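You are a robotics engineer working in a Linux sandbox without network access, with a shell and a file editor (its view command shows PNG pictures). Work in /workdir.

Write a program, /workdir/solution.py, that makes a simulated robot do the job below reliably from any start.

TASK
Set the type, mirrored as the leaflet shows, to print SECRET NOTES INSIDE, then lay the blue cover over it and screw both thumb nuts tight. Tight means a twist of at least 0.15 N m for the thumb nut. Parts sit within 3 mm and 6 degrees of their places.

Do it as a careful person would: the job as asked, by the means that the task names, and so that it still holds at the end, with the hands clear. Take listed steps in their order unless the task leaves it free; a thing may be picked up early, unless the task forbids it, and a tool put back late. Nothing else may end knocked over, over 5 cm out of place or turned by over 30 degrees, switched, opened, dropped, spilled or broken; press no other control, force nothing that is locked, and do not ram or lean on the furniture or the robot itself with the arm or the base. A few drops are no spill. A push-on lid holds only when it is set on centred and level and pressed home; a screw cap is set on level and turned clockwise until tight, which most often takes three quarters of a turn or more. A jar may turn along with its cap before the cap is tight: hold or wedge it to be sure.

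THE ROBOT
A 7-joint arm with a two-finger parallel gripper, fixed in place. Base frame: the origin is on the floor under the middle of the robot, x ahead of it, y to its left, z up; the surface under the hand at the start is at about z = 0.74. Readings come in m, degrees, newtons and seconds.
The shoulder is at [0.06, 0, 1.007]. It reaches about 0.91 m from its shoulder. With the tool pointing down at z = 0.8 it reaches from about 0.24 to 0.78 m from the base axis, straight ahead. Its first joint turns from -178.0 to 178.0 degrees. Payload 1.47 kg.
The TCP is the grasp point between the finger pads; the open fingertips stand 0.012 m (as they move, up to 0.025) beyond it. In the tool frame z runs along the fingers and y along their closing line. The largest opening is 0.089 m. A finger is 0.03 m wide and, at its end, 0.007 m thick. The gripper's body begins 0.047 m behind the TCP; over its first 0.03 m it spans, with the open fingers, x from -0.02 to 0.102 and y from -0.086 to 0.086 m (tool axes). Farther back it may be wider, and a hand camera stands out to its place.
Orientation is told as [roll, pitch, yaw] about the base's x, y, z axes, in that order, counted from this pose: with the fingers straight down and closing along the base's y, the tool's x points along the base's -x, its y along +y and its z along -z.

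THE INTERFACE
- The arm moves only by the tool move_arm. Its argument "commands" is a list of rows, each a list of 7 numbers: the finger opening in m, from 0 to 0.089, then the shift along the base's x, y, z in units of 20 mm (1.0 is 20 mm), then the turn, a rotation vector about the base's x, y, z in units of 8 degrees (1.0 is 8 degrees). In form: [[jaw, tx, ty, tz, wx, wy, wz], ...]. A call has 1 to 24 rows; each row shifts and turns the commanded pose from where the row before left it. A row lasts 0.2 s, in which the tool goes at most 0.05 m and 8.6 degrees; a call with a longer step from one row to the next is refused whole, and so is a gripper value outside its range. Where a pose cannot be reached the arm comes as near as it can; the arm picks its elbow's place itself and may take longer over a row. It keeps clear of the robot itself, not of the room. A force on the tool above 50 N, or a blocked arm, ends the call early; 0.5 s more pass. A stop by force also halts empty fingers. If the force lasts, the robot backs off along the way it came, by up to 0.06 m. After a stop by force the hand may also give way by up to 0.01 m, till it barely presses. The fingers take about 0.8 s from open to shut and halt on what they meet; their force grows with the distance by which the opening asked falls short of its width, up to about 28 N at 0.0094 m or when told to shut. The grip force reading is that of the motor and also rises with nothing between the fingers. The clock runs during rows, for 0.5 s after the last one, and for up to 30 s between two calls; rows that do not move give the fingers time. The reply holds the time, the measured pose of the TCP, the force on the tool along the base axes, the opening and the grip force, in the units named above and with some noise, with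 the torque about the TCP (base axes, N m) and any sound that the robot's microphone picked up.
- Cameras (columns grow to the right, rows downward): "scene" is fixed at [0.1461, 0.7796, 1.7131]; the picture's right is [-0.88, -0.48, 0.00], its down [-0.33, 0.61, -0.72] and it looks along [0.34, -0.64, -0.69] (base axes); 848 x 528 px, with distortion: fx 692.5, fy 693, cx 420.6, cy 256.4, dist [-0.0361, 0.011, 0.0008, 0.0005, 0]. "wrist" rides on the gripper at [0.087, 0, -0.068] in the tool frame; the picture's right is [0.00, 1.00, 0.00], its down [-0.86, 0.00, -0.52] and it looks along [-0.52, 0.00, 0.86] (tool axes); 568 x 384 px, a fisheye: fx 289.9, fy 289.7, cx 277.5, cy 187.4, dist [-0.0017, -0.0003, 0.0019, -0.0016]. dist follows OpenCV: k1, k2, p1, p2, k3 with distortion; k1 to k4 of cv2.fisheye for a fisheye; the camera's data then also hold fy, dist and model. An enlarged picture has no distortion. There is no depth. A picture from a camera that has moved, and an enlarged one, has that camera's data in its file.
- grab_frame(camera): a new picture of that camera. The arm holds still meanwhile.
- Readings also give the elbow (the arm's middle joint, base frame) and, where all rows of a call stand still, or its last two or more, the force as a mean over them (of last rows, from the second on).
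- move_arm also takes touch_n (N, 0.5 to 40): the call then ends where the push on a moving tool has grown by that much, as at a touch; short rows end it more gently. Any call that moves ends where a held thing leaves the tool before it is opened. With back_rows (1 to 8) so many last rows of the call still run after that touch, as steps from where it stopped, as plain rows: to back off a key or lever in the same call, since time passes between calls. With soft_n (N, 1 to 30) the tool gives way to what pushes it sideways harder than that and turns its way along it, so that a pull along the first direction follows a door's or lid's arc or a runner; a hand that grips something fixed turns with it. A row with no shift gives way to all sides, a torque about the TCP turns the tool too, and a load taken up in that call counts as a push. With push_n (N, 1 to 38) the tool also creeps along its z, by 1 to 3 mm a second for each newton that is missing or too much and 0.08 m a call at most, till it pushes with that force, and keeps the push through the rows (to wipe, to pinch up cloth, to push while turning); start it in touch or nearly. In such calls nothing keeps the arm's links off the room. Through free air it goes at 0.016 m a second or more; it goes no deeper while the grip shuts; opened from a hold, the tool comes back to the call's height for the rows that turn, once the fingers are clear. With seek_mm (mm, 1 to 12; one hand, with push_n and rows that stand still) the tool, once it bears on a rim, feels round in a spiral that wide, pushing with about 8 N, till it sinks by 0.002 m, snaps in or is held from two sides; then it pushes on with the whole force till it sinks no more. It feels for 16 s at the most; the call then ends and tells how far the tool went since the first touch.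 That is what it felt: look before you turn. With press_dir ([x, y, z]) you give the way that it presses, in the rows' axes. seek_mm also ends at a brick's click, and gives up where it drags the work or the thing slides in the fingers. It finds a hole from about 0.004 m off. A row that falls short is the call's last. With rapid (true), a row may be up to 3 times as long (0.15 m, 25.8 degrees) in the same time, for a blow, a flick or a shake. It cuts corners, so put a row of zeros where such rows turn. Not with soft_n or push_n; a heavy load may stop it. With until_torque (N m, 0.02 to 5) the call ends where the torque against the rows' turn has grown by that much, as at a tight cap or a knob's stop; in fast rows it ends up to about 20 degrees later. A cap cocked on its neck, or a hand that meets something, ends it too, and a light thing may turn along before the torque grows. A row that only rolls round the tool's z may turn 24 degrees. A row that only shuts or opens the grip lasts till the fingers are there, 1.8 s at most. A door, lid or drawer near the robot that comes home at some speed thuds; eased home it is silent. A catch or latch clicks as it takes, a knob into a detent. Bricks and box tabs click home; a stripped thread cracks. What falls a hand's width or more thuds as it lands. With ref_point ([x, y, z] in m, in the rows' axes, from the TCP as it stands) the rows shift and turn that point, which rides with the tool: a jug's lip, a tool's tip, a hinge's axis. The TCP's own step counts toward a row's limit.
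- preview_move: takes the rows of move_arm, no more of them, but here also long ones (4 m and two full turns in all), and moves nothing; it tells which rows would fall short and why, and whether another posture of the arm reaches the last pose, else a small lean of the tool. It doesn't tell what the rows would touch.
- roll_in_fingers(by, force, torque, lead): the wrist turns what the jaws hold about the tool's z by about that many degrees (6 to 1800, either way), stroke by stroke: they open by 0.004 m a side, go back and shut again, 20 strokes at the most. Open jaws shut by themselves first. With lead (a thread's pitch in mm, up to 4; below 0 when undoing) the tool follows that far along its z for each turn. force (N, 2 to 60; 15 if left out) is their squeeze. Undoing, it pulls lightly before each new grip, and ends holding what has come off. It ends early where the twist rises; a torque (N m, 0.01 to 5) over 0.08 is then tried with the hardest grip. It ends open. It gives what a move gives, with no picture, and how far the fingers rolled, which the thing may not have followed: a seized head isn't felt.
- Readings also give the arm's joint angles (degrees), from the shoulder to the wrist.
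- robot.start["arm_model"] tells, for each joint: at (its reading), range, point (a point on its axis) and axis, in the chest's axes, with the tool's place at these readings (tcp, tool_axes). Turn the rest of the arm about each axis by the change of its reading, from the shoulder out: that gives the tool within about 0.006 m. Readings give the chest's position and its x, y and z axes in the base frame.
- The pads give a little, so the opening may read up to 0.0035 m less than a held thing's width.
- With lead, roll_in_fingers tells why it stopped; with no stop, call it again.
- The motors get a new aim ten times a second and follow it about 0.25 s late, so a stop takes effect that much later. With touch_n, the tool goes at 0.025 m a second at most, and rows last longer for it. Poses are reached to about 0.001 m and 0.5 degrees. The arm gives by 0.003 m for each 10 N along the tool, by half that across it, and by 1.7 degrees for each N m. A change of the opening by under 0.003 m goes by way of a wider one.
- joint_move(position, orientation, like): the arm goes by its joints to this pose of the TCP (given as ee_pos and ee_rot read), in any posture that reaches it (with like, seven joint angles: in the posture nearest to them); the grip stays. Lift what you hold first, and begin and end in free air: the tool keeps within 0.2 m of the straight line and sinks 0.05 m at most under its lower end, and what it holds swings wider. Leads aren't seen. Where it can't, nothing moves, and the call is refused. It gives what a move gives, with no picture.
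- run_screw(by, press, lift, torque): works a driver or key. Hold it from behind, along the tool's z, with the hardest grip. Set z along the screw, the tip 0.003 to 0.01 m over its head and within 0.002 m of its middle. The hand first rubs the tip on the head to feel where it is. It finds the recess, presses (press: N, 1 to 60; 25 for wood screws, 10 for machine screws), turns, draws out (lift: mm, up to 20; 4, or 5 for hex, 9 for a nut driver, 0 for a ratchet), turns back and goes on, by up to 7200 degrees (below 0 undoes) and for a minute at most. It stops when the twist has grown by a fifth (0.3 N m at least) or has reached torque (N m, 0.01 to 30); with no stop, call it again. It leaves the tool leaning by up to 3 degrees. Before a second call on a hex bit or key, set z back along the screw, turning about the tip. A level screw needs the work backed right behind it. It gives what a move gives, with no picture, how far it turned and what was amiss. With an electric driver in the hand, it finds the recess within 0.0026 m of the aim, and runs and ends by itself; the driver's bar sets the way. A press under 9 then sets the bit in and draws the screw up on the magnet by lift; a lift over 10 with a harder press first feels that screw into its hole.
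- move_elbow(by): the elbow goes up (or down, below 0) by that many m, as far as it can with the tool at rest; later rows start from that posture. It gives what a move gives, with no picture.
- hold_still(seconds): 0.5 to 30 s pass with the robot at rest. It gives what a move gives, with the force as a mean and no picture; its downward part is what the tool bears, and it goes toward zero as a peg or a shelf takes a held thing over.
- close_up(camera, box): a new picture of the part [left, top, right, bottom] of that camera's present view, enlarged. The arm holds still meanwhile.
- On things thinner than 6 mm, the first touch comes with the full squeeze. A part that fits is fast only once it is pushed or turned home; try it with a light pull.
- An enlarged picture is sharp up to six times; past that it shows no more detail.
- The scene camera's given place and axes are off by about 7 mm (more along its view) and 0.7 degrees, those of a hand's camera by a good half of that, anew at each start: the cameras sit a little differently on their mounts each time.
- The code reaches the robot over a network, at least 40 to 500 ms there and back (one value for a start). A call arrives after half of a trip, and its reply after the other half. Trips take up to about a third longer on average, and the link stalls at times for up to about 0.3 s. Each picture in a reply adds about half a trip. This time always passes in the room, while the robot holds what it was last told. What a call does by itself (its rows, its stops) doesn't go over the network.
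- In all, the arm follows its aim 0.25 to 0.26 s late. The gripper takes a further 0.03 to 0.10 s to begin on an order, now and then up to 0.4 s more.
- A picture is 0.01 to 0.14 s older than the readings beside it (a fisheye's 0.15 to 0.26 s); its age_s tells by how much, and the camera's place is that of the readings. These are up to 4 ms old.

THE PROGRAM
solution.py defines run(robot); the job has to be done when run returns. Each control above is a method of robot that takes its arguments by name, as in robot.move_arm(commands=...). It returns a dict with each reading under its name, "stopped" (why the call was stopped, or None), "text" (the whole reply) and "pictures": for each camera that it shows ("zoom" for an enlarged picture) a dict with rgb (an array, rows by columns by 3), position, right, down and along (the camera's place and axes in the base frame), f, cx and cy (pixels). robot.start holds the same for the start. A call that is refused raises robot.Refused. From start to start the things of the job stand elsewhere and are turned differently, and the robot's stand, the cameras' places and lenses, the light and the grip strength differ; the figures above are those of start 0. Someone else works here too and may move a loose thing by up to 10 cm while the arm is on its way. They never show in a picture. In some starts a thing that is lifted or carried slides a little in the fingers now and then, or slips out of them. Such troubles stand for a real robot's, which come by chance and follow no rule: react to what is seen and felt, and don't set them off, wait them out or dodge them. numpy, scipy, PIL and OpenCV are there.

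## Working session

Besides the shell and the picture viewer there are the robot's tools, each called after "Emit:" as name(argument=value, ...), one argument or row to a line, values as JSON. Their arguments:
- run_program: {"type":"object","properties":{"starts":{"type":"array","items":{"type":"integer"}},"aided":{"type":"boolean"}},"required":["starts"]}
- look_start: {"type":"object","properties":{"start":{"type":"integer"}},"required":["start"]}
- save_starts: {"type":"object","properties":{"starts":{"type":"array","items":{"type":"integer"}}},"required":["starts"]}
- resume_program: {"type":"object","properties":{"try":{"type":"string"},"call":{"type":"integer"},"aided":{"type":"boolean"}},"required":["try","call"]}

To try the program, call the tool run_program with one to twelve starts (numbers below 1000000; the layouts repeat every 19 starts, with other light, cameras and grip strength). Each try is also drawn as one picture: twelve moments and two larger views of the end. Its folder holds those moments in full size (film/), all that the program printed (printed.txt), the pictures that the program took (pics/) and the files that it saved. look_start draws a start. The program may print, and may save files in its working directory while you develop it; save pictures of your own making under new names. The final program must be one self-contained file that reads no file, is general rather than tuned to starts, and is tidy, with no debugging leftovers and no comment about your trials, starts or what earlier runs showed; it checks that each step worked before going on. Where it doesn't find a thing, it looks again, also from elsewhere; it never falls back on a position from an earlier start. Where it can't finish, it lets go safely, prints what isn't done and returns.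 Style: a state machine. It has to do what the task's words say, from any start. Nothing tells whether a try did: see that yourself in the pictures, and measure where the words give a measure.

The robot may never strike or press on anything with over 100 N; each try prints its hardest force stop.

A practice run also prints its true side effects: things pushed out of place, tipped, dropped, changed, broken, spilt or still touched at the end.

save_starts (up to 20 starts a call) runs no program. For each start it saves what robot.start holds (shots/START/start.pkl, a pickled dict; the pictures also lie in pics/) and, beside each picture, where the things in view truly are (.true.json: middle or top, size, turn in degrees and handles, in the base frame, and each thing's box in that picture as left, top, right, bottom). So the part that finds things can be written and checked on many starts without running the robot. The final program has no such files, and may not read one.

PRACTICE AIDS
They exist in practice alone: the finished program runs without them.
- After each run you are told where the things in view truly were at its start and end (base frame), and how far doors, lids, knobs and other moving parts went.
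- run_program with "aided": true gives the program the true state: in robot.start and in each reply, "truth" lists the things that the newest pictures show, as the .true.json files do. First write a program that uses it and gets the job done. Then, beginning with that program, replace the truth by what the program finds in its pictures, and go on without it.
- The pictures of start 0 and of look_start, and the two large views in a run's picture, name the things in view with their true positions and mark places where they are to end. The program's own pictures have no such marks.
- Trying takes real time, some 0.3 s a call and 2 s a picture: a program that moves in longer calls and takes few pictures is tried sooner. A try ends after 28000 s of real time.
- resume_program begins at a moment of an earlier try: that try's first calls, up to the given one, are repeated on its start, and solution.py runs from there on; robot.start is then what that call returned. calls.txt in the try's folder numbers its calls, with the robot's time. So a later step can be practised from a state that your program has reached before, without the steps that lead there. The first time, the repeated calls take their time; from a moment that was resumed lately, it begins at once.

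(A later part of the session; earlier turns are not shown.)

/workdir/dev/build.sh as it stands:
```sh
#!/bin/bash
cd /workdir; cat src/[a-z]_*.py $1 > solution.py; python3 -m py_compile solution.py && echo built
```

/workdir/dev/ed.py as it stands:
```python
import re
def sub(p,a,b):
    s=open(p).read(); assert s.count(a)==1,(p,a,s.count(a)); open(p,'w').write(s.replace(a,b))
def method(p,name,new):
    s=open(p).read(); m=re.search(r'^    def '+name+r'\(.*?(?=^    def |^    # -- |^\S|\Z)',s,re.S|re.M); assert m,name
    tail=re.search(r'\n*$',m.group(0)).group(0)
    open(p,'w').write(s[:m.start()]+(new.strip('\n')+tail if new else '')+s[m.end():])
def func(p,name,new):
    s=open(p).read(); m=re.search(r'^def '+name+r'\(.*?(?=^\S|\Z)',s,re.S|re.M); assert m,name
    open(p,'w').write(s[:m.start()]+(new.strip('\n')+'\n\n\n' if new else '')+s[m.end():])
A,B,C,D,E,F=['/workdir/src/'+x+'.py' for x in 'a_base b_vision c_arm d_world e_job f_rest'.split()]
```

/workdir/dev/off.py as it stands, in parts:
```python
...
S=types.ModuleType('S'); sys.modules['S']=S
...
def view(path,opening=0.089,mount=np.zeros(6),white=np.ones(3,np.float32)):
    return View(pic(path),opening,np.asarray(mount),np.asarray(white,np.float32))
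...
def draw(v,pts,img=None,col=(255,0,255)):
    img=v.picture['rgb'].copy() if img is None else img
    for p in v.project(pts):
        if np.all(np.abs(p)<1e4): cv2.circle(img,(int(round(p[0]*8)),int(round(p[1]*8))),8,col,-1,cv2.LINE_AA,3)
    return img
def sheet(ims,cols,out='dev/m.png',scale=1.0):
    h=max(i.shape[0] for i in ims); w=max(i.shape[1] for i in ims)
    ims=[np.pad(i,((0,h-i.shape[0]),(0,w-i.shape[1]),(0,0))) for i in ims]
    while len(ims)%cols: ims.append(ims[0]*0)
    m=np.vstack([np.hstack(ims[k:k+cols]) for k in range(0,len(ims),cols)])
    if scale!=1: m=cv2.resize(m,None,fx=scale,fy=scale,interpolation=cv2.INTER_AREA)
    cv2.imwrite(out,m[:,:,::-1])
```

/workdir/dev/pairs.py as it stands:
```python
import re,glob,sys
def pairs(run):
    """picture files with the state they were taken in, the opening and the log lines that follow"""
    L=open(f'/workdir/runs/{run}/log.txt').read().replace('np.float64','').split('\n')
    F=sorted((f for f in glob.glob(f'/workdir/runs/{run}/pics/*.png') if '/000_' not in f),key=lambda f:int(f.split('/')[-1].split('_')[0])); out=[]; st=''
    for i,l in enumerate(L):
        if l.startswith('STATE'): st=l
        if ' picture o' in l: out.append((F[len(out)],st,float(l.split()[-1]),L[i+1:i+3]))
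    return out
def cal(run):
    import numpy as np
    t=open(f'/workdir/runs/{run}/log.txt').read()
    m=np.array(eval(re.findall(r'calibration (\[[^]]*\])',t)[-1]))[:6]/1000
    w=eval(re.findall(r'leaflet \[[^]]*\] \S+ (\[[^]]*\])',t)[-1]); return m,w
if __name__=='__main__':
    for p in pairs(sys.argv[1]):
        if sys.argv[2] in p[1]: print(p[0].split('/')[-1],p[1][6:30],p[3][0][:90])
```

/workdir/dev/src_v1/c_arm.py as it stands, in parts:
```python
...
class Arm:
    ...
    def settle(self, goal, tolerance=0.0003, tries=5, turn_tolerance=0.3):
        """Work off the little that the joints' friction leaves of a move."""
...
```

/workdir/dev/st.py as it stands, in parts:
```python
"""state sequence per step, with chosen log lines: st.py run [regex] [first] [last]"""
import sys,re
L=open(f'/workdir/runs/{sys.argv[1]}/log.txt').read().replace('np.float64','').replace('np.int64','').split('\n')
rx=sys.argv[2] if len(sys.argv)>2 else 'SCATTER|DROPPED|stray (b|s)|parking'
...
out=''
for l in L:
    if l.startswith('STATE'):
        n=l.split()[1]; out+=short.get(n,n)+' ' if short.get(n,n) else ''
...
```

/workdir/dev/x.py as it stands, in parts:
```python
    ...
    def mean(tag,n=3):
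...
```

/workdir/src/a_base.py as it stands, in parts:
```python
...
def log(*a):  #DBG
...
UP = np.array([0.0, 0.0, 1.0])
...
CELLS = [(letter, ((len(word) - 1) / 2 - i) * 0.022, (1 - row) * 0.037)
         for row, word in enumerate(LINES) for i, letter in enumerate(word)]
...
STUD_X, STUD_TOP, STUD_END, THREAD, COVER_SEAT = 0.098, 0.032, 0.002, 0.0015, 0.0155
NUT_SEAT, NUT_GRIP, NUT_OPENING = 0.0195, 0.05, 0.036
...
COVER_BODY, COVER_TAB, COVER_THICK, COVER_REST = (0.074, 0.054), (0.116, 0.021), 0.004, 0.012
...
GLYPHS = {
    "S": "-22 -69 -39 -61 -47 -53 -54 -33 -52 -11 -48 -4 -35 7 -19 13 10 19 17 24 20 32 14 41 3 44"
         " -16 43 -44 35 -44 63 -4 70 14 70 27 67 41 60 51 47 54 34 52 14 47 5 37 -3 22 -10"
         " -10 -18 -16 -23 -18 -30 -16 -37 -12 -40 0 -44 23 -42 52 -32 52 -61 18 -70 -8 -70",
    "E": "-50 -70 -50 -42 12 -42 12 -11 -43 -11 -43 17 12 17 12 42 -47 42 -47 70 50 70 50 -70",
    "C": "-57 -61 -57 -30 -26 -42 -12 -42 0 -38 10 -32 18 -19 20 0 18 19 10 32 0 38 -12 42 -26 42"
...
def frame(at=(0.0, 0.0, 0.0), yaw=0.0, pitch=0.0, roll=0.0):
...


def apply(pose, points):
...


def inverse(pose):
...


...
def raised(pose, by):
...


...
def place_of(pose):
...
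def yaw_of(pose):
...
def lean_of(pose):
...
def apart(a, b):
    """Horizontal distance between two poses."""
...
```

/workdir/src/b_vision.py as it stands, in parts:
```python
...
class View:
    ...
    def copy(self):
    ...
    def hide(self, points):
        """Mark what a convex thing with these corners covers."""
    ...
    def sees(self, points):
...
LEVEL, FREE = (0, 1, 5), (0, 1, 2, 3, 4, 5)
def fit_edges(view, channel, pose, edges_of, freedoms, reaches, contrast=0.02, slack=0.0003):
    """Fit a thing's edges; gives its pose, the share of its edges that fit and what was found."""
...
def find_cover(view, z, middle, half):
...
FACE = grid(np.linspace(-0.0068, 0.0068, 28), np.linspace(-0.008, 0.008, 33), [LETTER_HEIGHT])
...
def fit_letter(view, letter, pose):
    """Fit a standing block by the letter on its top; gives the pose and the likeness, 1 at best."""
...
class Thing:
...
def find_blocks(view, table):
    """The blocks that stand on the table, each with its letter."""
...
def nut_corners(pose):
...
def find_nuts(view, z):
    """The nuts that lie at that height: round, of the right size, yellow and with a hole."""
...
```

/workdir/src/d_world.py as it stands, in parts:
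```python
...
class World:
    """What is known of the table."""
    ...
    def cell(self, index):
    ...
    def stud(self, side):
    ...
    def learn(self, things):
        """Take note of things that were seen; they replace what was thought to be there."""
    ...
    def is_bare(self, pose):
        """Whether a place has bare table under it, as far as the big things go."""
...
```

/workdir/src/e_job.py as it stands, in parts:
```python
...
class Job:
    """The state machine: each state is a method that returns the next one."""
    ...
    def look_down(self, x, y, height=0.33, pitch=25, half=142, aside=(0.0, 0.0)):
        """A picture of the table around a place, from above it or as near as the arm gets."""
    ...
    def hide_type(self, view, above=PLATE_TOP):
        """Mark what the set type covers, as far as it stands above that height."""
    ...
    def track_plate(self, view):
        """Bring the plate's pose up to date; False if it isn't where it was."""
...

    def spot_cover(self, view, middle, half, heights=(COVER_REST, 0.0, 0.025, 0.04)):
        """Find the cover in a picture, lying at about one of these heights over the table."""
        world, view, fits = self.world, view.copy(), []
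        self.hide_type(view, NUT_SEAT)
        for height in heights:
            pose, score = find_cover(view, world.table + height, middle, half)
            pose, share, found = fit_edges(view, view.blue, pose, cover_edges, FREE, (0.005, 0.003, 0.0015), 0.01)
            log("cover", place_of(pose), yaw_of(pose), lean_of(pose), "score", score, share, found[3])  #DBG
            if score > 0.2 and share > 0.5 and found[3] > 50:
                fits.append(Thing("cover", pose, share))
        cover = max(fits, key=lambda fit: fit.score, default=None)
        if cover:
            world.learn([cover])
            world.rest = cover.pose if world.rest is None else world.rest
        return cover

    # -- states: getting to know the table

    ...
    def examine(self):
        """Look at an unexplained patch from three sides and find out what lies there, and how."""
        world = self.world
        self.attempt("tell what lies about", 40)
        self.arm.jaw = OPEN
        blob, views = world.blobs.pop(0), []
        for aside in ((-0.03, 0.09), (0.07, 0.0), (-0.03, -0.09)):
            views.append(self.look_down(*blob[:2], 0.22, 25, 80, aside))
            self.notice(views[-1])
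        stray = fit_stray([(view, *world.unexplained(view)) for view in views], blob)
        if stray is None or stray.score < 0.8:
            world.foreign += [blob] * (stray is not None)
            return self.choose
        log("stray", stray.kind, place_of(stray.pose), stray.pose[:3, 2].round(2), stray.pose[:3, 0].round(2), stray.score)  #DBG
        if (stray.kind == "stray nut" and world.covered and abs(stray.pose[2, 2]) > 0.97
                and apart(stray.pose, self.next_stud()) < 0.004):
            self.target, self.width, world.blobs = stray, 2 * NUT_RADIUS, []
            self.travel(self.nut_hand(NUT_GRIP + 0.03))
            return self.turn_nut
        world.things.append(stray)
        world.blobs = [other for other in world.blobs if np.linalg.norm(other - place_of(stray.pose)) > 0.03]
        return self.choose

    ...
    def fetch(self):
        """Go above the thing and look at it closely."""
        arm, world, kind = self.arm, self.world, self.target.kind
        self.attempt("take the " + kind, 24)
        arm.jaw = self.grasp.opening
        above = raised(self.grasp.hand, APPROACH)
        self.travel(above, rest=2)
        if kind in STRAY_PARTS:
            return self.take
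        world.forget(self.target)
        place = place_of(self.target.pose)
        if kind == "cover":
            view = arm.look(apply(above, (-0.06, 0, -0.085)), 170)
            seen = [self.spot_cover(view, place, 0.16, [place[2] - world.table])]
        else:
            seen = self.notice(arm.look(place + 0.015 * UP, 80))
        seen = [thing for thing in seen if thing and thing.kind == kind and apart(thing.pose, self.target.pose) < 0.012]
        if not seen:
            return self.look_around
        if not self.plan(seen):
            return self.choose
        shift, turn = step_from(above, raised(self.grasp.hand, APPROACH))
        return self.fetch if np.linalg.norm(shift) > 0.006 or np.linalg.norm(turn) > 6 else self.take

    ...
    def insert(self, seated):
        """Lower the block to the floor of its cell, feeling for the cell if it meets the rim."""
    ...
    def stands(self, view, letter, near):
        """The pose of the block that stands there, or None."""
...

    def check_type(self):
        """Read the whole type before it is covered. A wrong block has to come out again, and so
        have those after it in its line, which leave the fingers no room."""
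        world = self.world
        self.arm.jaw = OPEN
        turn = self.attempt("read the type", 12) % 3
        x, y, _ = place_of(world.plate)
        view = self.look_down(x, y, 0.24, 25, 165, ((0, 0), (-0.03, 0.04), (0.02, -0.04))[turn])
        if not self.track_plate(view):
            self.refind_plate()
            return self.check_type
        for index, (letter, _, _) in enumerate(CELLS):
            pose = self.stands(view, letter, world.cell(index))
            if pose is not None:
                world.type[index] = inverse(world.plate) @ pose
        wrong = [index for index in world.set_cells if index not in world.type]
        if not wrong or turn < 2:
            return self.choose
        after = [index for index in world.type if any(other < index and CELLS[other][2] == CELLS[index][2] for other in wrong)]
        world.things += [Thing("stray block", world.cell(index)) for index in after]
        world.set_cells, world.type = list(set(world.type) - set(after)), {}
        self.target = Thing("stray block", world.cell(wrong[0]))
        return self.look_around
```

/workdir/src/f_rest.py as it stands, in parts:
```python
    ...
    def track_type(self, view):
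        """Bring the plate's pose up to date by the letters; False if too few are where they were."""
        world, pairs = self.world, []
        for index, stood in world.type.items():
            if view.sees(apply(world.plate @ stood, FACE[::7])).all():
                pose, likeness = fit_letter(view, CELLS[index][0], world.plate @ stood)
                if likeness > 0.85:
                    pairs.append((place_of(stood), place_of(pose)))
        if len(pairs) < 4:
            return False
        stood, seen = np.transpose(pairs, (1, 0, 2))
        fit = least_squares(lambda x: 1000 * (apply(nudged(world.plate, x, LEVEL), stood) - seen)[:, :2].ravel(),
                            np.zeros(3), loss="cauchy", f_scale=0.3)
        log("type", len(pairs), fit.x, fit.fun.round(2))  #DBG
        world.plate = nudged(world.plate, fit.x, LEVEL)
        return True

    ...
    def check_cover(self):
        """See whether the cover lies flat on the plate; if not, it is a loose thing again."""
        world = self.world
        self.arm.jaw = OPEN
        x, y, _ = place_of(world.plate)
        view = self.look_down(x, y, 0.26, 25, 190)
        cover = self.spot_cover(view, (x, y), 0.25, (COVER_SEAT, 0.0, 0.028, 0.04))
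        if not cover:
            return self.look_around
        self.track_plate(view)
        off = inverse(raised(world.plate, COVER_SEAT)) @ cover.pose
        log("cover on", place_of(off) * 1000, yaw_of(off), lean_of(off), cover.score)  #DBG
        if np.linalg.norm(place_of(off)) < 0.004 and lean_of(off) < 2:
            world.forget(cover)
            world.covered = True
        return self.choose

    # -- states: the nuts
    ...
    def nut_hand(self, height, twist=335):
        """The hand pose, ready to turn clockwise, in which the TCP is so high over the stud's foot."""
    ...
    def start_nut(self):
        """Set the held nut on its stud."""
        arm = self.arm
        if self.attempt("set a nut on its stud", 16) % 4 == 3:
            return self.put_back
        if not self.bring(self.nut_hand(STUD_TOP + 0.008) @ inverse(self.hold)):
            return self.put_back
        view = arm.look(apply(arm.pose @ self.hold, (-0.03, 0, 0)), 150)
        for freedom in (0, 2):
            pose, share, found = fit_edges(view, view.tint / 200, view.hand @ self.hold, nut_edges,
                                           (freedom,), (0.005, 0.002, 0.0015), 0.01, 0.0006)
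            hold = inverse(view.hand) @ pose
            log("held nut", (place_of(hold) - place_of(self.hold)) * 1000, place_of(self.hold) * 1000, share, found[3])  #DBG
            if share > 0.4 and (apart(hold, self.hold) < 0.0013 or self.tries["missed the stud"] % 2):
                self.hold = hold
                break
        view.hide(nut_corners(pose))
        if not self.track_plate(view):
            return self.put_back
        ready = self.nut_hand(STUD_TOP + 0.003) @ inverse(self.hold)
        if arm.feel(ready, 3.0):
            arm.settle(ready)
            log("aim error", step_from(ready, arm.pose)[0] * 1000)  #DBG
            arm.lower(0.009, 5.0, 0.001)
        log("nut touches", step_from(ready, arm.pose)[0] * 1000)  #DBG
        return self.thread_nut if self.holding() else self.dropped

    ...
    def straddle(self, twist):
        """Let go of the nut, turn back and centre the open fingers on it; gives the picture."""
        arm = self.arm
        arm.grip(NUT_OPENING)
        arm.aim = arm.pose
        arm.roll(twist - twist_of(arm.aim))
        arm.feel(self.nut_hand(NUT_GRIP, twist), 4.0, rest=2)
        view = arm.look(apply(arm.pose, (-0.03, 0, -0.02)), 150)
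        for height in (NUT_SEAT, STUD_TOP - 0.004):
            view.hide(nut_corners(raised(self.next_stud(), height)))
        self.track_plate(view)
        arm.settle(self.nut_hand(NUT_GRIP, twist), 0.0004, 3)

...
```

View /workdir/dev/m.png

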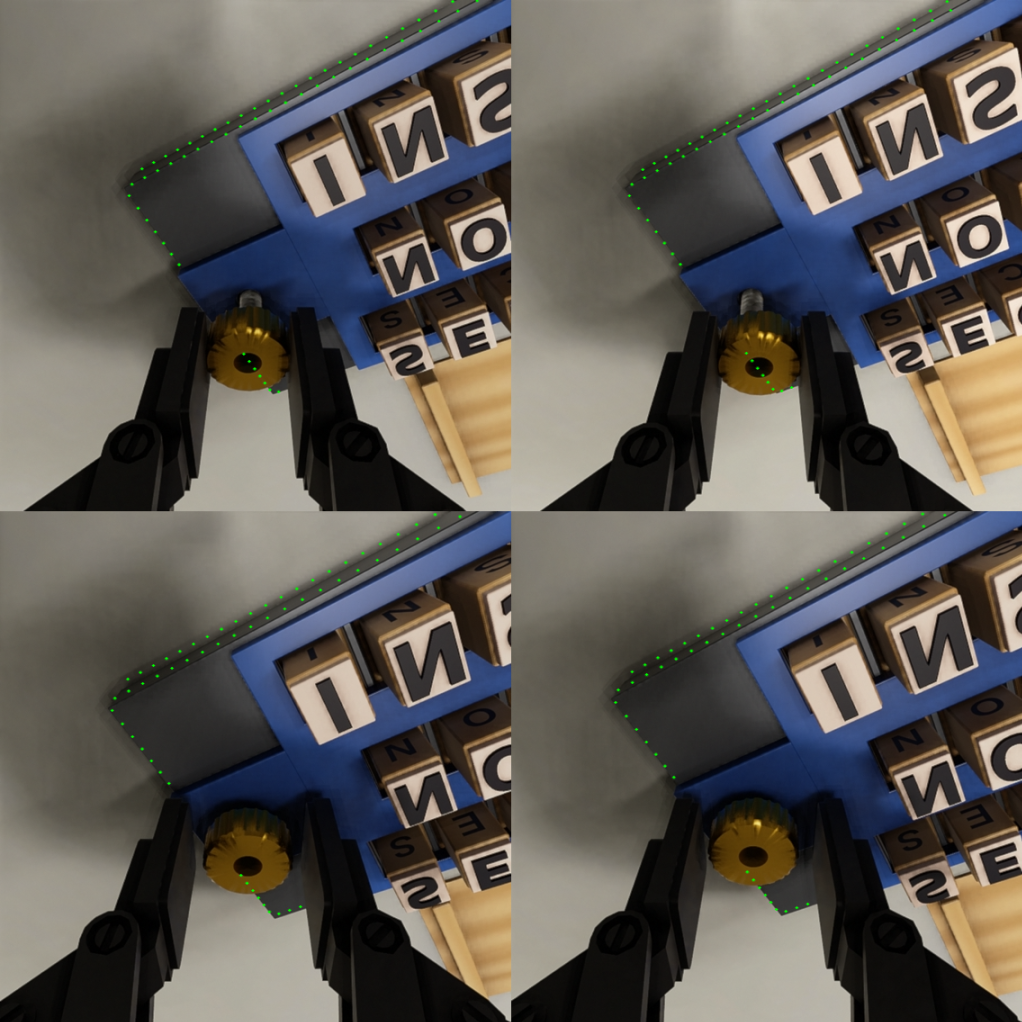

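```bash
cd /workdir && grep -n "^plate\|^type\|cover on" runs/022_start2/log.txt | tail -22 | cut -c1-160; cat > dev/t51.py <<'E'
import sys; sys.path.insert(0,'dev')
from off import *
from pairs import *
run='022_start2'; m,w=cal(run); A=pairs(run)
P=[p for p in A if 'start_nut' in p[1] or 'turn_nut' in p[1]]
C=[p for p in A if 'check_cover' in p[1]][-1]
job=Job.__new__(Job); job.world=W=World(); W.table=0.7402; W.set_cells=list(range(17)); W.plate=frame((0.5212,0.0797,0.7402),-90.12); W.covered=True
v=view(C[0],C[2],m,w); print(C[0]); job.track_plate(v)
S.log=lambda *a:None
for i,(l,_,_) in enumerate(CELLS):
    pose=job.stands(v,l,W.cell(i))
    if pose is not None: W.type[i]=inverse(W.plate)@pose
print(len(W.type), np.round([place_of(W.type[i])[:2]*1000-np.array(CELLS[i][1:])*1000 for i in W.type],1).tolist())
S.log=log
p0=W.plate
for f,st,op,_ in P:
    v=view(f,op,m,w); W.plate=p0
    for h in (NUT_SEAT,STUD_TOP+0.004): v.hide(nut_corners(raised(W.stud(1),h)))
    job.track_type(v); print('   by type', (place_of(W.stud(1))*1000).round(2), round(yaw_of(W.plate),2))
    S.log=lambda *a:None
    job.track_plate(v); print('   by edge', (place_of(W.stud(1))*1000).round(2), round(yaw_of(W.plate),2))
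    S.log=log
E
python3 dev/t51.py | cut -c1-200
```

```text
1277:plate [520.8509, 79.1432] -90.1003 share 1.0
1292:plate [521.1232, 78.9621] -90.1102 share 1.0
1310:plate [520.8432, 79.1229] -90.1302 share 1.0
1322:plate [520.8303, 78.3725] -90.1077 share 0.7727
1370:plate [520.482, 79.7697] -90.0354 share 1.0
1412:plate [520.9837, 78.8993] -90.0141 share 0.8947
1431:plate [520.5022, 78.8346] -90.0519 share 0.9714
1436:plate [520.9759, 79.4554] -90.0532 share 1.0
1481:plate [520.698, 79.2235] -90.0809 share 0.9828
1482:cover on [5.0743, 17.2881, 23.7251] -0.1443 0.4571 0.5738
1504:type 9 [-0.3016, 0.1325, -0.0251] [0.02, -0.07, 0.09, -0.02, 0.05, 0.06, 0.02, -0.01, 0.04, -0.02, 0.03, 0.14, -0.1, -0.08, -0.02, -0.02, -0.15, 0.04]
1523:plate [520.9709, 79.4302] -90.0666 share 1.0
1524:cover on [0.7009, 0.2203, 1.5322] -0.093 0.3988 0.8919
1555:plate [521.1196, 79.7457] -90.1204 share 1.0
1613:plate [523.7389, 79.4947] -90.1356 share 0.5
1636:plate [521.3582, 79.6456] -90.1389 share 0.5
1656:plate [522.2589, 79.1581] -89.7326 share 0.8
1669:plate [521.8545, 79.329] -89.7441 share 0.9
1682:plate [521.7948, 79.3256] -89.8981 share 0.9
1695:plate [521.658, 79.7451] -89.857 share 0.8
1708:plate [522.1333, 79.5682] -89.9004 share 0.8
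1721:plate [521.3864, 79.6417] -90.1173 share 0.8
/workdir/runs/022_start2/pics/962_zoom.png
plate [520.9708, 79.4275] -90.0679 share 1.0
17 [[-0.2, -0.0], [-0.2, -0.0], [0.1, 0.2], [0.4, 0.2], [0.3, 0.2], [0.3, 0.2], [0.0, 0.1], [0.1, 0.1], [0.0, 0.2], [-0.0, 0.3], [0.1, 0.3], [-0.1, 0.2], [-0.4, 0.5], [0.2, 0.5], [-0.1, 0.2], [0.2, 0.
type 5 [0.102, -0.6312, 0.0664] [-0.13, -0.11, -0.12, 0.09, 0.13, 0.02, 0.08, -0.04, 0.03, 0.04]
   by type [520.34 -18.67 740.2 ] -90.0
   by edge [521.12 -18.51 740.2 ] -90.11
type 6 [-0.0729, -0.5355, 0.0404] [-0.1, -0.13, -0.13, 0.08, 0.13, -0.0, 0.05, 0.08, 0.05, -0.07, -0.0, 0.03]
   by type [520.39 -18.5  740.2 ] -90.03
   by edge [521.03 -17.62 740.2 ] -88.88
   by type [520.85 -18.57 740.2 ] -90.07
   by edge [522.71 -18.84 740.2 ] -89.74
   by type [520.85 -18.57 740.2 ] -90.07
   by edge [522.29 -18.66 740.2 ] -89.78
   by type [520.85 -18.57 740.2 ] -90.07
   by edge [521.98 -18.68 740.2 ] -89.94
   by type [520.85 -18.57 740.2 ] -90.07
   by edge [521.91 -18.28 740.2 ] -89.91
   by type [520.85 -18.57 740.2 ] -90.07
   by edge [522.3  -18.43 740.2 ] -89.91
   by type [520.85 -18.57 740.2 ] -90.07
   by edge [521.19 -18.37 740.2 ] -90.16
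```

```bash
cd /workdir && cat >> dev/t51.py <<'E'
ims=[]
for f,st,op,_ in P[1:5]:
    v=view(f,op,m,w); W.plate=p0; img=None
    r=[]
    for i,s in W.type.items():
        pts=apply(W.plate@s,FACE[::7]); img=draw(v,pts[v.sees(pts)],img)
        if v.sees(pts).mean()>0.7:
            pose,l=fit_letter(v,CELLS[i][0],W.plate@s); r.append((i,round(v.sees(pts).mean(),2),round(l,2),(apply(inverse(W.plate@s),place_of(pose))[:2]*1000).round(1).tolist()))
    print(str(r).replace('np.float64','')); ims.append(img)
sheet(ims,2,scale=0.8)
E
python3 dev/t51.py | tail -4| cut -c1-400
```

```text
[(0, (1.0), (0.94), [-0.2, -0.4]), (1, (1.0), (0.98), [-0.0, -0.4]), (6, (1.0), (0.95), [-0.1, -0.6]), (7, (1.0), (0.96), [0.0, -0.6]), (11, (1.0), (0.99), [-0.1, -0.5]), (12, (1.0), (0.97), [-0.0, -0.5]), (13, (0.95), (0.87), [0.1, -0.5])]
[(0, (0.83), (0.92), [0.0, 0.8]), (1, (0.84), (0.85), [0.3, 0.6]), (6, (1.0), (0.93), [0.5, 0.5]), (11, (1.0), (0.98), [0.7, 0.5]), (12, (1.0), (0.95), [0.8, 0.4])]
[(0, (0.8), (0.91), [-0.1, 0.4]), (1, (0.89), (0.86), [0.2, 0.2]), (6, (1.0), (0.93), [0.4, 0.1]), (11, (1.0), (0.98), [0.5, 0.2]), (12, (1.0), (0.95), [0.7, 0.1])]
[(0, (0.84), (0.91), [0.1, 0.2]), (1, (0.86), (0.86), [0.3, 0.0]), (6, (1.0), (0.93), [0.4, -0.0]), (11, (1.0), (0.98), [0.4, -0.0]), (12, (1.0), (0.95), [0.6, -0.1])]
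```

```bash
cd /workdir && cat > dev/p50.py <<'E'
import sys; sys.path.insert(0,'dev')
from ed import *
method(E,'notice','''
    def standing(self, view):
        """The blocks and nuts that stand on the table in a picture."""
        world = self.world
        things = [thing for thing in find_blocks(view, world.table) + find_nuts(view, world.table)
                  if world.is_bare(thing.pose)]
        log("seen", [(t.kind, *place_of(t.pose)[:2].round(4).tolist(), round(yaw_of(t.pose), 1), round(float(t.score), 3)) for t in things])  #DBG
        return things

    def notice(self, view):
        things = self.standing(view)
        self.world.learn(things)
        return things
''')
method(E,'spot_cover','''
    def spot_cover(self, view, middle, half, heights=(COVER_REST, 0.0, 0.025, 0.04)):
        """Find the cover in a picture: on its seat, or at about one of these heights over the table."""
        world, view, fits = self.world, view.copy(), []
        self.hide_type(view, NUT_SEAT)
        guesses = [find_cover(view, world.table + height, middle, half)[0] for height in heights]
        for guess in guesses + [raised(world.plate, COVER_SEAT)] * bool(world.type):
            pose, share, found = fit_edges(view, view.blue, guess, cover_edges, FREE, (0.005, 0.003, 0.0015), 0.01)
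            log("cover", place_of(pose), yaw_of(pose), lean_of(pose), share, found[3])  #DBG
            if share > 0.5 and found[3] > 50:
                fits.append(Thing("cover", pose, share))
        cover = max(fits, key=lambda fit: fit.score, default=None)
        if cover:
            world.learn([cover])
            world.rest = cover.pose if world.rest is None else world.rest
        return cover
''')
sub(E,'''        blob, views = world.blobs.pop(0), []
        for aside in ((-0.03, 0.09), (0.07, 0.0), (-0.03, -0.09)):
            views.append(self.look_down(*blob[:2], 0.22, 25, 80, aside))
            self.notice(views[-1])
''','''        blob = world.blobs.pop(0)
        views = [self.look_down(*blob[:2], 0.22, 25, 80, aside)
                 for aside in ((-0.03, 0.09), (0.07, 0.0), (-0.03, -0.09))]
        world.things = [thing for thing in world.things
                        if thing.kind not in (*GLYPHS, "nut") or apart(thing.pose, frame(blob)) > 0.025]
        sightings = [thing for view in views for thing in self.standing(view)]
        world.learn([one for one, other in itertools.combinations(sightings, 2)
                     if one.kind == other.kind and apart(one.pose, other.pose) < 0.004])
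''')
sub(E,'''        if not seen:
            return self.look_around
''','''        if not seen:
            world.blobs += [place + 0.015 * UP] * (kind != "cover")
            return self.look_around
''')
sub(E,'''        for index, (letter, _, _) in enumerate(CELLS):
            pose = self.stands(view, letter, world.cell(index))
            if pose is not None:
                world.type[index] = inverse(world.plate) @ pose
        wrong =''','''        self.read_type(view)
        wrong =''')
sub(E,'''    def check_type(self):
''','''    def read_type(self, view):
        """Note how the blocks that show their right letter stand on the plate."""
        world = self.world
        for index, (letter, _, _) in enumerate(CELLS):
            pose = self.stands(view, letter, world.cell(index))
            if pose is not None:
                world.type[index] = inverse(world.plate) @ pose

    def check_type(self):
''')
sub(F,'if len(pairs) < 4:','if len(pairs) < 3:')
sub(F,'''            world.covered = True
''','''            world.covered = True
            self.read_type(view)
''')
sub(F,'''        view.hide(nut_corners(pose))
        if not self.track_plate(view):''','''        view.hide(nut_corners(pose))
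        if not (self.track_type(view) or self.track_plate(view)):''')
sub(F,'''        self.track_plate(view)
        arm.settle(self.nut_hand(NUT_GRIP, twist), 0.0004, 3)''','''        if not self.track_type(view):
            self.track_plate(view)
        arm.settle(self.nut_hand(NUT_GRIP, twist), 0.0004, 3)''')
sub(F,'"""Let go of the nut, turn back and centre the open fingers on it; gives the picture."""','"""Let go of the nut, turn back and centre the open fingers on it."""')
E
python3 dev/p50.py && dev/build.sh
```

```text
built
```

Emit:
run_program(
  starts=[2,3,10,11],
)

```text
start 2: the program ran to its end; ended at 1202 s after 688 calls; force stops 0; side effects: none; picture: runs/023_start2/film.png
truly, at the start (base frame, m): type block middle [0.435, -0.256, 0.756], turned -33.0 degrees; type block middle [0.745, 0.042, 0.756], turned 71.0 degrees; type block middle [0.362, 0.422, 0.756], turned -45.0 degrees; type block middle [0.383, 0.039, 0.756], turned 155.0 degrees; type block middle [0.744, -0.01, 0.756], turned -126.0 degrees; type block middle [0.51, 0.283, 0.756], turned -49.0 degrees; type block middle [0.718, -0.11, 0.756], turned -131.0 degrees; type block middle [0.689, -0.21, 0.756], turned 9.0 degrees; type block middle [0.405, 0.181, 0.756], turned 130.0 degrees; type block middle [0.382, 0.278, 0.756], turned 163.0 degrees; type block middle [0.548, -0.091, 0.756], turned 88.0 degrees; type block middle [0.591, 0.236, 0.756], turned -61.0 degrees; type block middle [0.353, 0.088, 0.756], turned 165.0 degrees; type block middle [0.631, 0.439, 0.756], turned -58.0 degrees; type block middle [0.733, 0.25, 0.756], turned -171.0 degrees; type block middle [0.356, 0.215, 0.756], turned -3.0 degrees
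truly, at the end (base frame, m): type block middle [0.519, 0.122, 0.764], turned -90.0 degrees; type block middle [0.519, 0.1, 0.764], turned -90.0 degrees; type block middle [0.556, 0.067, 0.764], turned -90.0 degrees; type block middle [0.557, 0.089, 0.764], turned -90.0 degrees; type block middle [0.556, 0.111, 0.764], turned -90.0 degrees; type block middle [0.519, 0.078, 0.764], turned -90.0 degrees; type block middle [0.482, 0.045, 0.764], turned 90.0 degrees; type block middle [0.519, 0.056, 0.764], turned -90.0 degrees; type block middle [0.556, 0.133, 0.764], turned -90.0 degrees; type block middle [0.556, 0.045, 0.764], turned -91.0 degrees; type block middle [0.556, 0.023, 0.764], turned -90.0 degrees; type block middle [0.482, 0.024, 0.764], turned 89.0 degrees; type block middle [0.519, 0.034, 0.764], turned -90.0 degrees; type block middle [0.482, 0.068, 0.764], turned -90.0 degrees; type block middle [0.483, 0.09, 0.764], turned -90.0 degrees; type block middle [0.483, 0.112, 0.764], turned -90.0 degrees
The type is set, the cover lies on it and both thumb nuts are tight.

start 3: the program ran to its end; ended at 1262 s after 742 calls; force stops 0; side effects: none; picture: runs/023_start3/film.png
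truly, at the start (base frame, m): type block middle [0.53, 0.241, 0.756], turned -5.0 degrees; type block middle [0.71, -0.163, 0.756], turned 35.0 degrees; type block middle [0.485, 0.348, 0.756], turned -139.0 degrees; type block middle [0.441, -0.095, 0.756], turned 77.0 degrees; type block middle [0.532, -0.136, 0.756], turned -67.0 degrees; type block middle [0.621, 0.231, 0.756], turned 129.0 degrees; type block middle [0.397, 0.047, 0.756], turned -88.0 degrees; type block middle [0.539, -0.199, 0.756], turned 49.0 degrees; type block middle [0.682, 0.313, 0.756], turned -89.0 degrees; type block middle [0.716, -0.064, 0.756], turned -36.0 degrees; type block middle [0.606, -0.209, 0.756], turned -15.0 degrees; type block middle [0.484, 0.259, 0.756], turned -21.0 degrees; type block middle [0.383, 0.092, 0.756], turned 85.0 degrees; type block middle [0.392, 0.185, 0.756], turned 151.0 degrees; type block middle [0.734, 0.271, 0.756], turned 139.0 degrees; type block middle [0.594, 0.419, 0.756], turned -147.0 degrees
truly, at the end (base frame, m): type block middle [0.552, 0.028, 0.764], turned -90.0 degrees; type block middle [0.515, 0.105, 0.764], turned -90.0 degrees; type block middle [0.552, 0.072, 0.764], turned -90.0 degrees; type block middle [0.552, 0.094, 0.764], turned -90.0 degrees; type block middle [0.552, 0.05, 0.764], turned -90.0 degrees; type block middle [0.552, 0.138, 0.764], turned -90.0 degrees; type block middle [0.515, 0.039, 0.764], turned 90.0 degrees; type block middle [0.515, 0.061, 0.764], turned -90.0 degrees; type block middle [0.515, 0.083, 0.764], turned -90.0 degrees; type block middle [0.552, 0.116, 0.764], turned -90.0 degrees; type block middle [0.478, 0.072, 0.764], turned -90.0 degrees; type block middle [0.478, 0.028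, 0.764], turned 90.0 degrees; type block middle [0.478, 0.05, 0.764], turned -90.0 degrees; type block middle [0.515, 0.127, 0.764], turned -90.0 degrees; type block middle [0.478, 0.094, 0.764], turned -90.0 degrees; type block middle [0.478, 0.116, 0.764], turned -90.0 degrees
The type is set, the cover lies on it and both thumb nuts are tight.

start 10: the program ran to its end; ended at 233 s after 110 calls; force stops 0; side effects: none; picture: runs/023_start10/film.png
truly, at the start (base frame, m): type block middle [0.452, -0.295, 0.756], turned -61.0 degrees; type block middle [0.414, 0.019, 0.756], turned -153.0 degrees; type block middle [0.585, 0.243, 0.756], turned -127.0 degrees; type block middle [0.577, -0.07, 0.756], turned -175.0 degrees; type block middle [0.499, -0.121, 0.756], turned 11.0 degrees; type block middle [0.582, 0.375, 0.756], turned 44.0 degrees; type block middle [0.672, -0.254, 0.756], turned 140.0 degrees; type block middle [0.431, 0.082, 0.756], turned -51.0 degrees; type block middle [0.365, 0.248, 0.756], turned -172.0 degrees; type block middle [0.621, 0.444, 0.756], turned 75.0 degrees; type block middle [0.498, -0.203, 0.756], turned 85.0 degrees; type block middle [0.522, 0.228, 0.756], turned 53.0 degrees; type block middle [0.427, 0.185, 0.756], turned -34.0 degrees; type block middle [0.721, 0.378, 0.756], turned 131.0 degrees; type block middle [0.439, 0.337, 0.756], turned -140.0 degrees; type block middle [0.39, 0.45, 0.756], turned 119.0 degrees
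truly, at the end (base frame, m): type block middle [0.452, -0.295, 0.756], turned -61.0 degrees; type block middle [0.414, 0.019, 0.756], turned -153.0 degrees; type block middle [0.585, 0.243, 0.756], turned -127.0 degrees; type block middle [0.577, -0.07, 0.756], turned -175.0 degrees; type block middle [0.499, -0.121, 0.756], turned 11.0 degrees; type block middle [0.582, 0.375, 0.756], turned 44.0 degrees; type block middle [0.672, -0.254, 0.756], turned 140.0 degrees; type block middle [0.431, 0.082, 0.756], turned -51.0 degrees; type block middle [0.365, 0.248, 0.756], turned -172.0 degrees; type block middle [0.498, -0.203, 0.756], turned 85.0 degrees; type block middle [0.522, 0.228, 0.756], turned 53.0 degrees; type block middle [0.427, 0.185, 0.756], turned -34.0 degrees; type block middle [0.721, 0.378, 0.756], turned 131.0 degrees; type block middle [0.439, 0.337, 0.756], turned -140.0 degrees; type block middle [0.39, 0.45, 0.756], turned 119.0 degrees; type block middle [0.712, 0.23, 0.756], turned 112.0 degrees
Stopped: could not find the plate. Not done: 17 blocks are not set, the cover is not on, 2 thumb nuts are not tight.

start 11: the program ran to its end; ended at 1097 s after 647 calls; force stops 0; side effects: none; picture: runs/023_start11/film.png
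truly, at the start (base frame, m): type block middle [0.734, -0.233, 0.756], turned 121.0 degrees; type block middle [0.738, -0.133, 0.756], turned -120.0 degrees; type block middle [0.506, 0.178, 0.756], turned -147.0 degrees; type block middle [0.465, -0.262, 0.756], turned 160.0 degrees; type block middle [0.796, 0.144, 0.756], turned -75.0 degrees; type block middle [0.609, 0.31, 0.756], turned -2.0 degrees; type block middle [0.533, -0.169, 0.756], turned 128.0 degrees; type block middle [0.621, -0.182, 0.756], turned 74.0 degrees; type block middle [0.409, 0.049, 0.756], turned -62.0 degrees; type block middle [0.402, 0.322, 0.756], turned -165.0 degrees; type block middle [0.383, -0.09, 0.756], turned 75.0 degrees; type block middle [0.517, 0.263, 0.756], turned -37.0 degrees; type block middle [0.475, 0.086, 0.756], turned -12.0 degrees; type block middle [0.459, 0.375, 0.756], turned -66.0 degrees; type block middle [0.625, 0.399, 0.756], turned 40.0 degrees; type block middle [0.458, 0.162, 0.756], turned -160.0 degrees
truly, at the end (base frame, m): type block middle [0.532, 0.019, 0.764], turned -91.0 degrees; type block middle [0.605, -0.005, 0.764], turned -91.0 degrees; type block middle [0.606, 0.018, 0.764], turned -91.0 degrees; type block middle [0.606, 0.039, 0.764], turned -91.0 degrees; type block middle [0.532, 0.085, 0.764], turned -91.0 degrees; type block middle [0.569, 0.029, 0.764], turned -91.0 degrees; type block middle [0.531, -0.003, 0.764], turned -91.0 degrees; type block middle [0.569, 0.007, 0.764], turned -91.0 degrees; type block middle [0.606, 0.084, 0.764], turned -91.0 degrees; type block middle [0.569, 0.051, 0.764], turned -91.0 degrees; type block middle [0.605, -0.026, 0.764], turned -91.0 degrees; type block middle [0.531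, -0.025, 0.764], turned 89.0 degrees; type block middle [0.568, -0.015, 0.764], turned 89.0 degrees; type block middle [0.569, 0.073, 0.764], turned -92.0 degrees; type block middle [0.532, 0.04, 0.764], turned 89.0 degrees; type block middle [0.532, 0.062, 0.764], turned -91.0 degrees
The type is set, the cover lies on it and both thumb nuts are tight.
```

View /workdir/runs/023_start2/film.png

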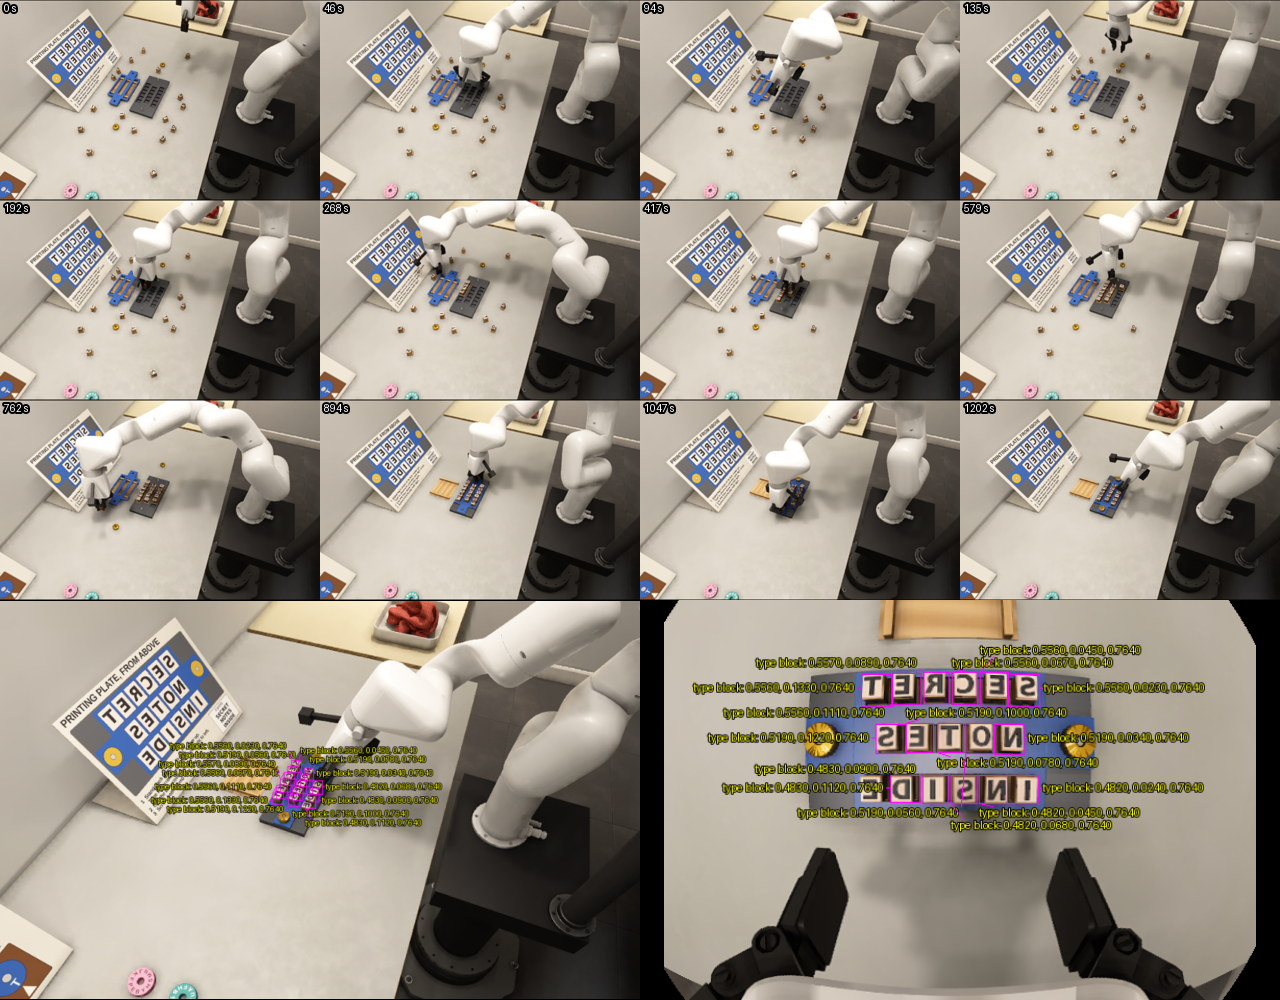

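```bash
cd /workdir; grep -v "^   #" runs/023_start10/log.txt | cut -c1-260 | head -30; for s in 2 3 11; do echo "== $s"; python3 dev/st.py 023_start$s 'DROPPED|stray (b|s)|tight|stud end|stroke False|pull|cover on|cover lowered' 17; done; ls runs/023_start2
```

```text
STATE locate 0 None
leaflet fit [0.7834, 0.133, 0.74] -90.1093 0.6905
leaflet [0.7834, 0.133, 0.74] -90.1093 [1.0220999717712402, 1.0200999975204468, 0.95660001039505]
plate found [0.514, 0.08, 0.74] -90.0 0.5698999762535095
STATE calibrate 27 None
calibration [0.07, -10.93, -13.28, 19.92, 8.41, -31.66, 0.42, 10.62, 10.7, -2.13] [0.1, 0.27, 0.33, 0.0, 0.23, 0.14, 0.2] [np.int64(221), np.int64(241), np.int64(196), np.int64(160), np.int64(196), np.int64(221), np.int64(243)] [0.5246, 0.0796, 0.7507] -92.127
STATE locate 72 None
leaflet fit [0.7833, 0.1389, 0.74] -89.8883 0.6667
leaflet [0.7833, 0.1389, 0.74] -89.8883 [1.017799973487854, 1.0189000368118286, 0.9628000259399414]
plate found [0.516, 0.08, 0.74] -90.0 0.6377999782562256
STATE calibrate 95 None
calibration [-10.06, -12.76, -5.07, 26.5, -40.2, 80.07, -0.5, 5.75, 7.38, 5.57] [0.15, 0.39, 0.33, 0.14, 0.36, 0.32, 0.13] [np.int64(221), np.int64(241), np.int64(196), np.int64(160), np.int64(208), np.int64(221), np.int64(239)] [0.5218, 0.0805, 0.7474] -84.43
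STATE locate 139 None
leaflet fit [0.783, 0.1411, 0.74] -90.2599 0.5229
leaflet [0.783, 0.1411, 0.74] -90.2599 [1.0276999473571777, 1.0234999656677246, 0.9487000107765198]
plate found [0.516, 0.08, 0.74] -90.0 0.7021999955177307
STATE calibrate 159 None
calibration [-9.58, -12.63, -5.74, 26.41, -37.27, 75.91, -0.49, 5.76, 7.9, 5.27] [0.16, 0.38, 0.34, 0.15, 0.36, 0.32, 0.12] [np.int64(221), np.int64(240), np.int64(196), np.int64(160), np.int64(205), np.int64(221), np.int64(241)] [0.5218, 0.0805, 0.7479] -84.7
STATE locate 200 None
leaflet fit [0.7829, 0.1334, 0.74] -90.2369 0.6867
leaflet [0.7829, 0.1334, 0.74] -90.2369 [1.0211000442504883, 1.0198999643325806, 0.9580000042915344]
plate found [0.512, 0.08, 0.74] -90.0 0.5299999713897705
STATE calibrate 221 None
calibration [-3.06, -8.36, -13.3, 7.23, -12.62, 19.13, -0.22, 12.83, 11.25, 1.19] [0.11, 0.41, 0.2, 0.0, 0.31, 0.1, 0.36] [np.int64(221), np.int64(241), np.int64(196), np.int64(160), np.int64(196), np.int64(221), np.int64(233)] [0.5248, 0.0802, 0.7512] -88.806
STATE locate 265 None
== 2
17  check_type f t carry_cover lay_cover {cover lowered [0.065,-0.044,6.576] [-0.123,0.311,0.289]} check_cover {cover on [0.363,-0.328,1.377] 0.254 0.390 0.917} f t start_nut thread_nut {pull 4.06 0.000 0.027} n n n n n n {stroke False 25.670 0.048} tighten_nut {stud ends [-1.808,1.011,3.629] 0.997} {tight True 0.000 11.0} f t start_nut thread_nut {pull 4.39 -0.000 0.027} n n n n n n n {stroke False 329.106 0.049} tighten_nut {stud ends [-1.783,1.002,3.526] 0.994} {tight False 0.000 200.0} n {stroke False 332.615 0.049} tighten_nut {stud ends [-1.785,1.064,3.612] 1.018} {tight True 0.000 2.0} finish 
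== 3
17  check_type f t carry_cover lay_cover {cover lowered [0.445,-0.910,6.587] [0.093,0.082,-0.047]} check_cover {cover on [0.585,0.335,1.975] 0.189 1.045 0.837} f t start_nut PB {DROPPED nut} LA f t start_nut thread_nut {pull 4.84 0.000 0.027} n n n n n n {stroke False 25.315 0.048} tighten_nut {stud ends [-1.829,1.135,3.704] 0.963} {tight True 0.000 11.0} f t start_nut thread_nut {pull 5.85 0.001 0.028} n n n n n n n {stroke False 330.212 0.049} tighten_nut {stud ends [-2.300,0.53,3.049] 0.950} {tight False -0.000 200.0} n {stroke False 334.337 0.049} tighten_nut {stud ends [-1.836,1.121,3.805] 0.958} {tight False 0.000 200.0} n {stroke False 333.963 0.05} tighten_nut {stud ends [-1.794,1.145,3.725] 0.959} {tight True 0.000 61.0} finish 
== 11
17  check_type f t carry_cover lay_cover {cover lowered [0.429,0.114,6.0] [0.070,-0.054,0.200]} check_cover {cover on [0.159,-0.004,1.654] 0.274 0.742 0.885} f t start_nut thread_nut {pull 5.1 0.0 0.027} n n n n n n n {stroke False 329.701 0.049} tighten_nut {stud ends [-1.674,1.222,3.668] 0.943} {tight True 0.000 47.0} f f t pk f t start_nut thread_nut {pull 4.56 0.0 0.027} n n n n n n n {stroke False 308.822 0.048} tighten_nut {stud ends [-1.461,1.402,3.762] 0.939} {tight True 0.000 88.0} finish 
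calls.txt
film
film.png
log.txt
pics
printed.txt
solution.py
```

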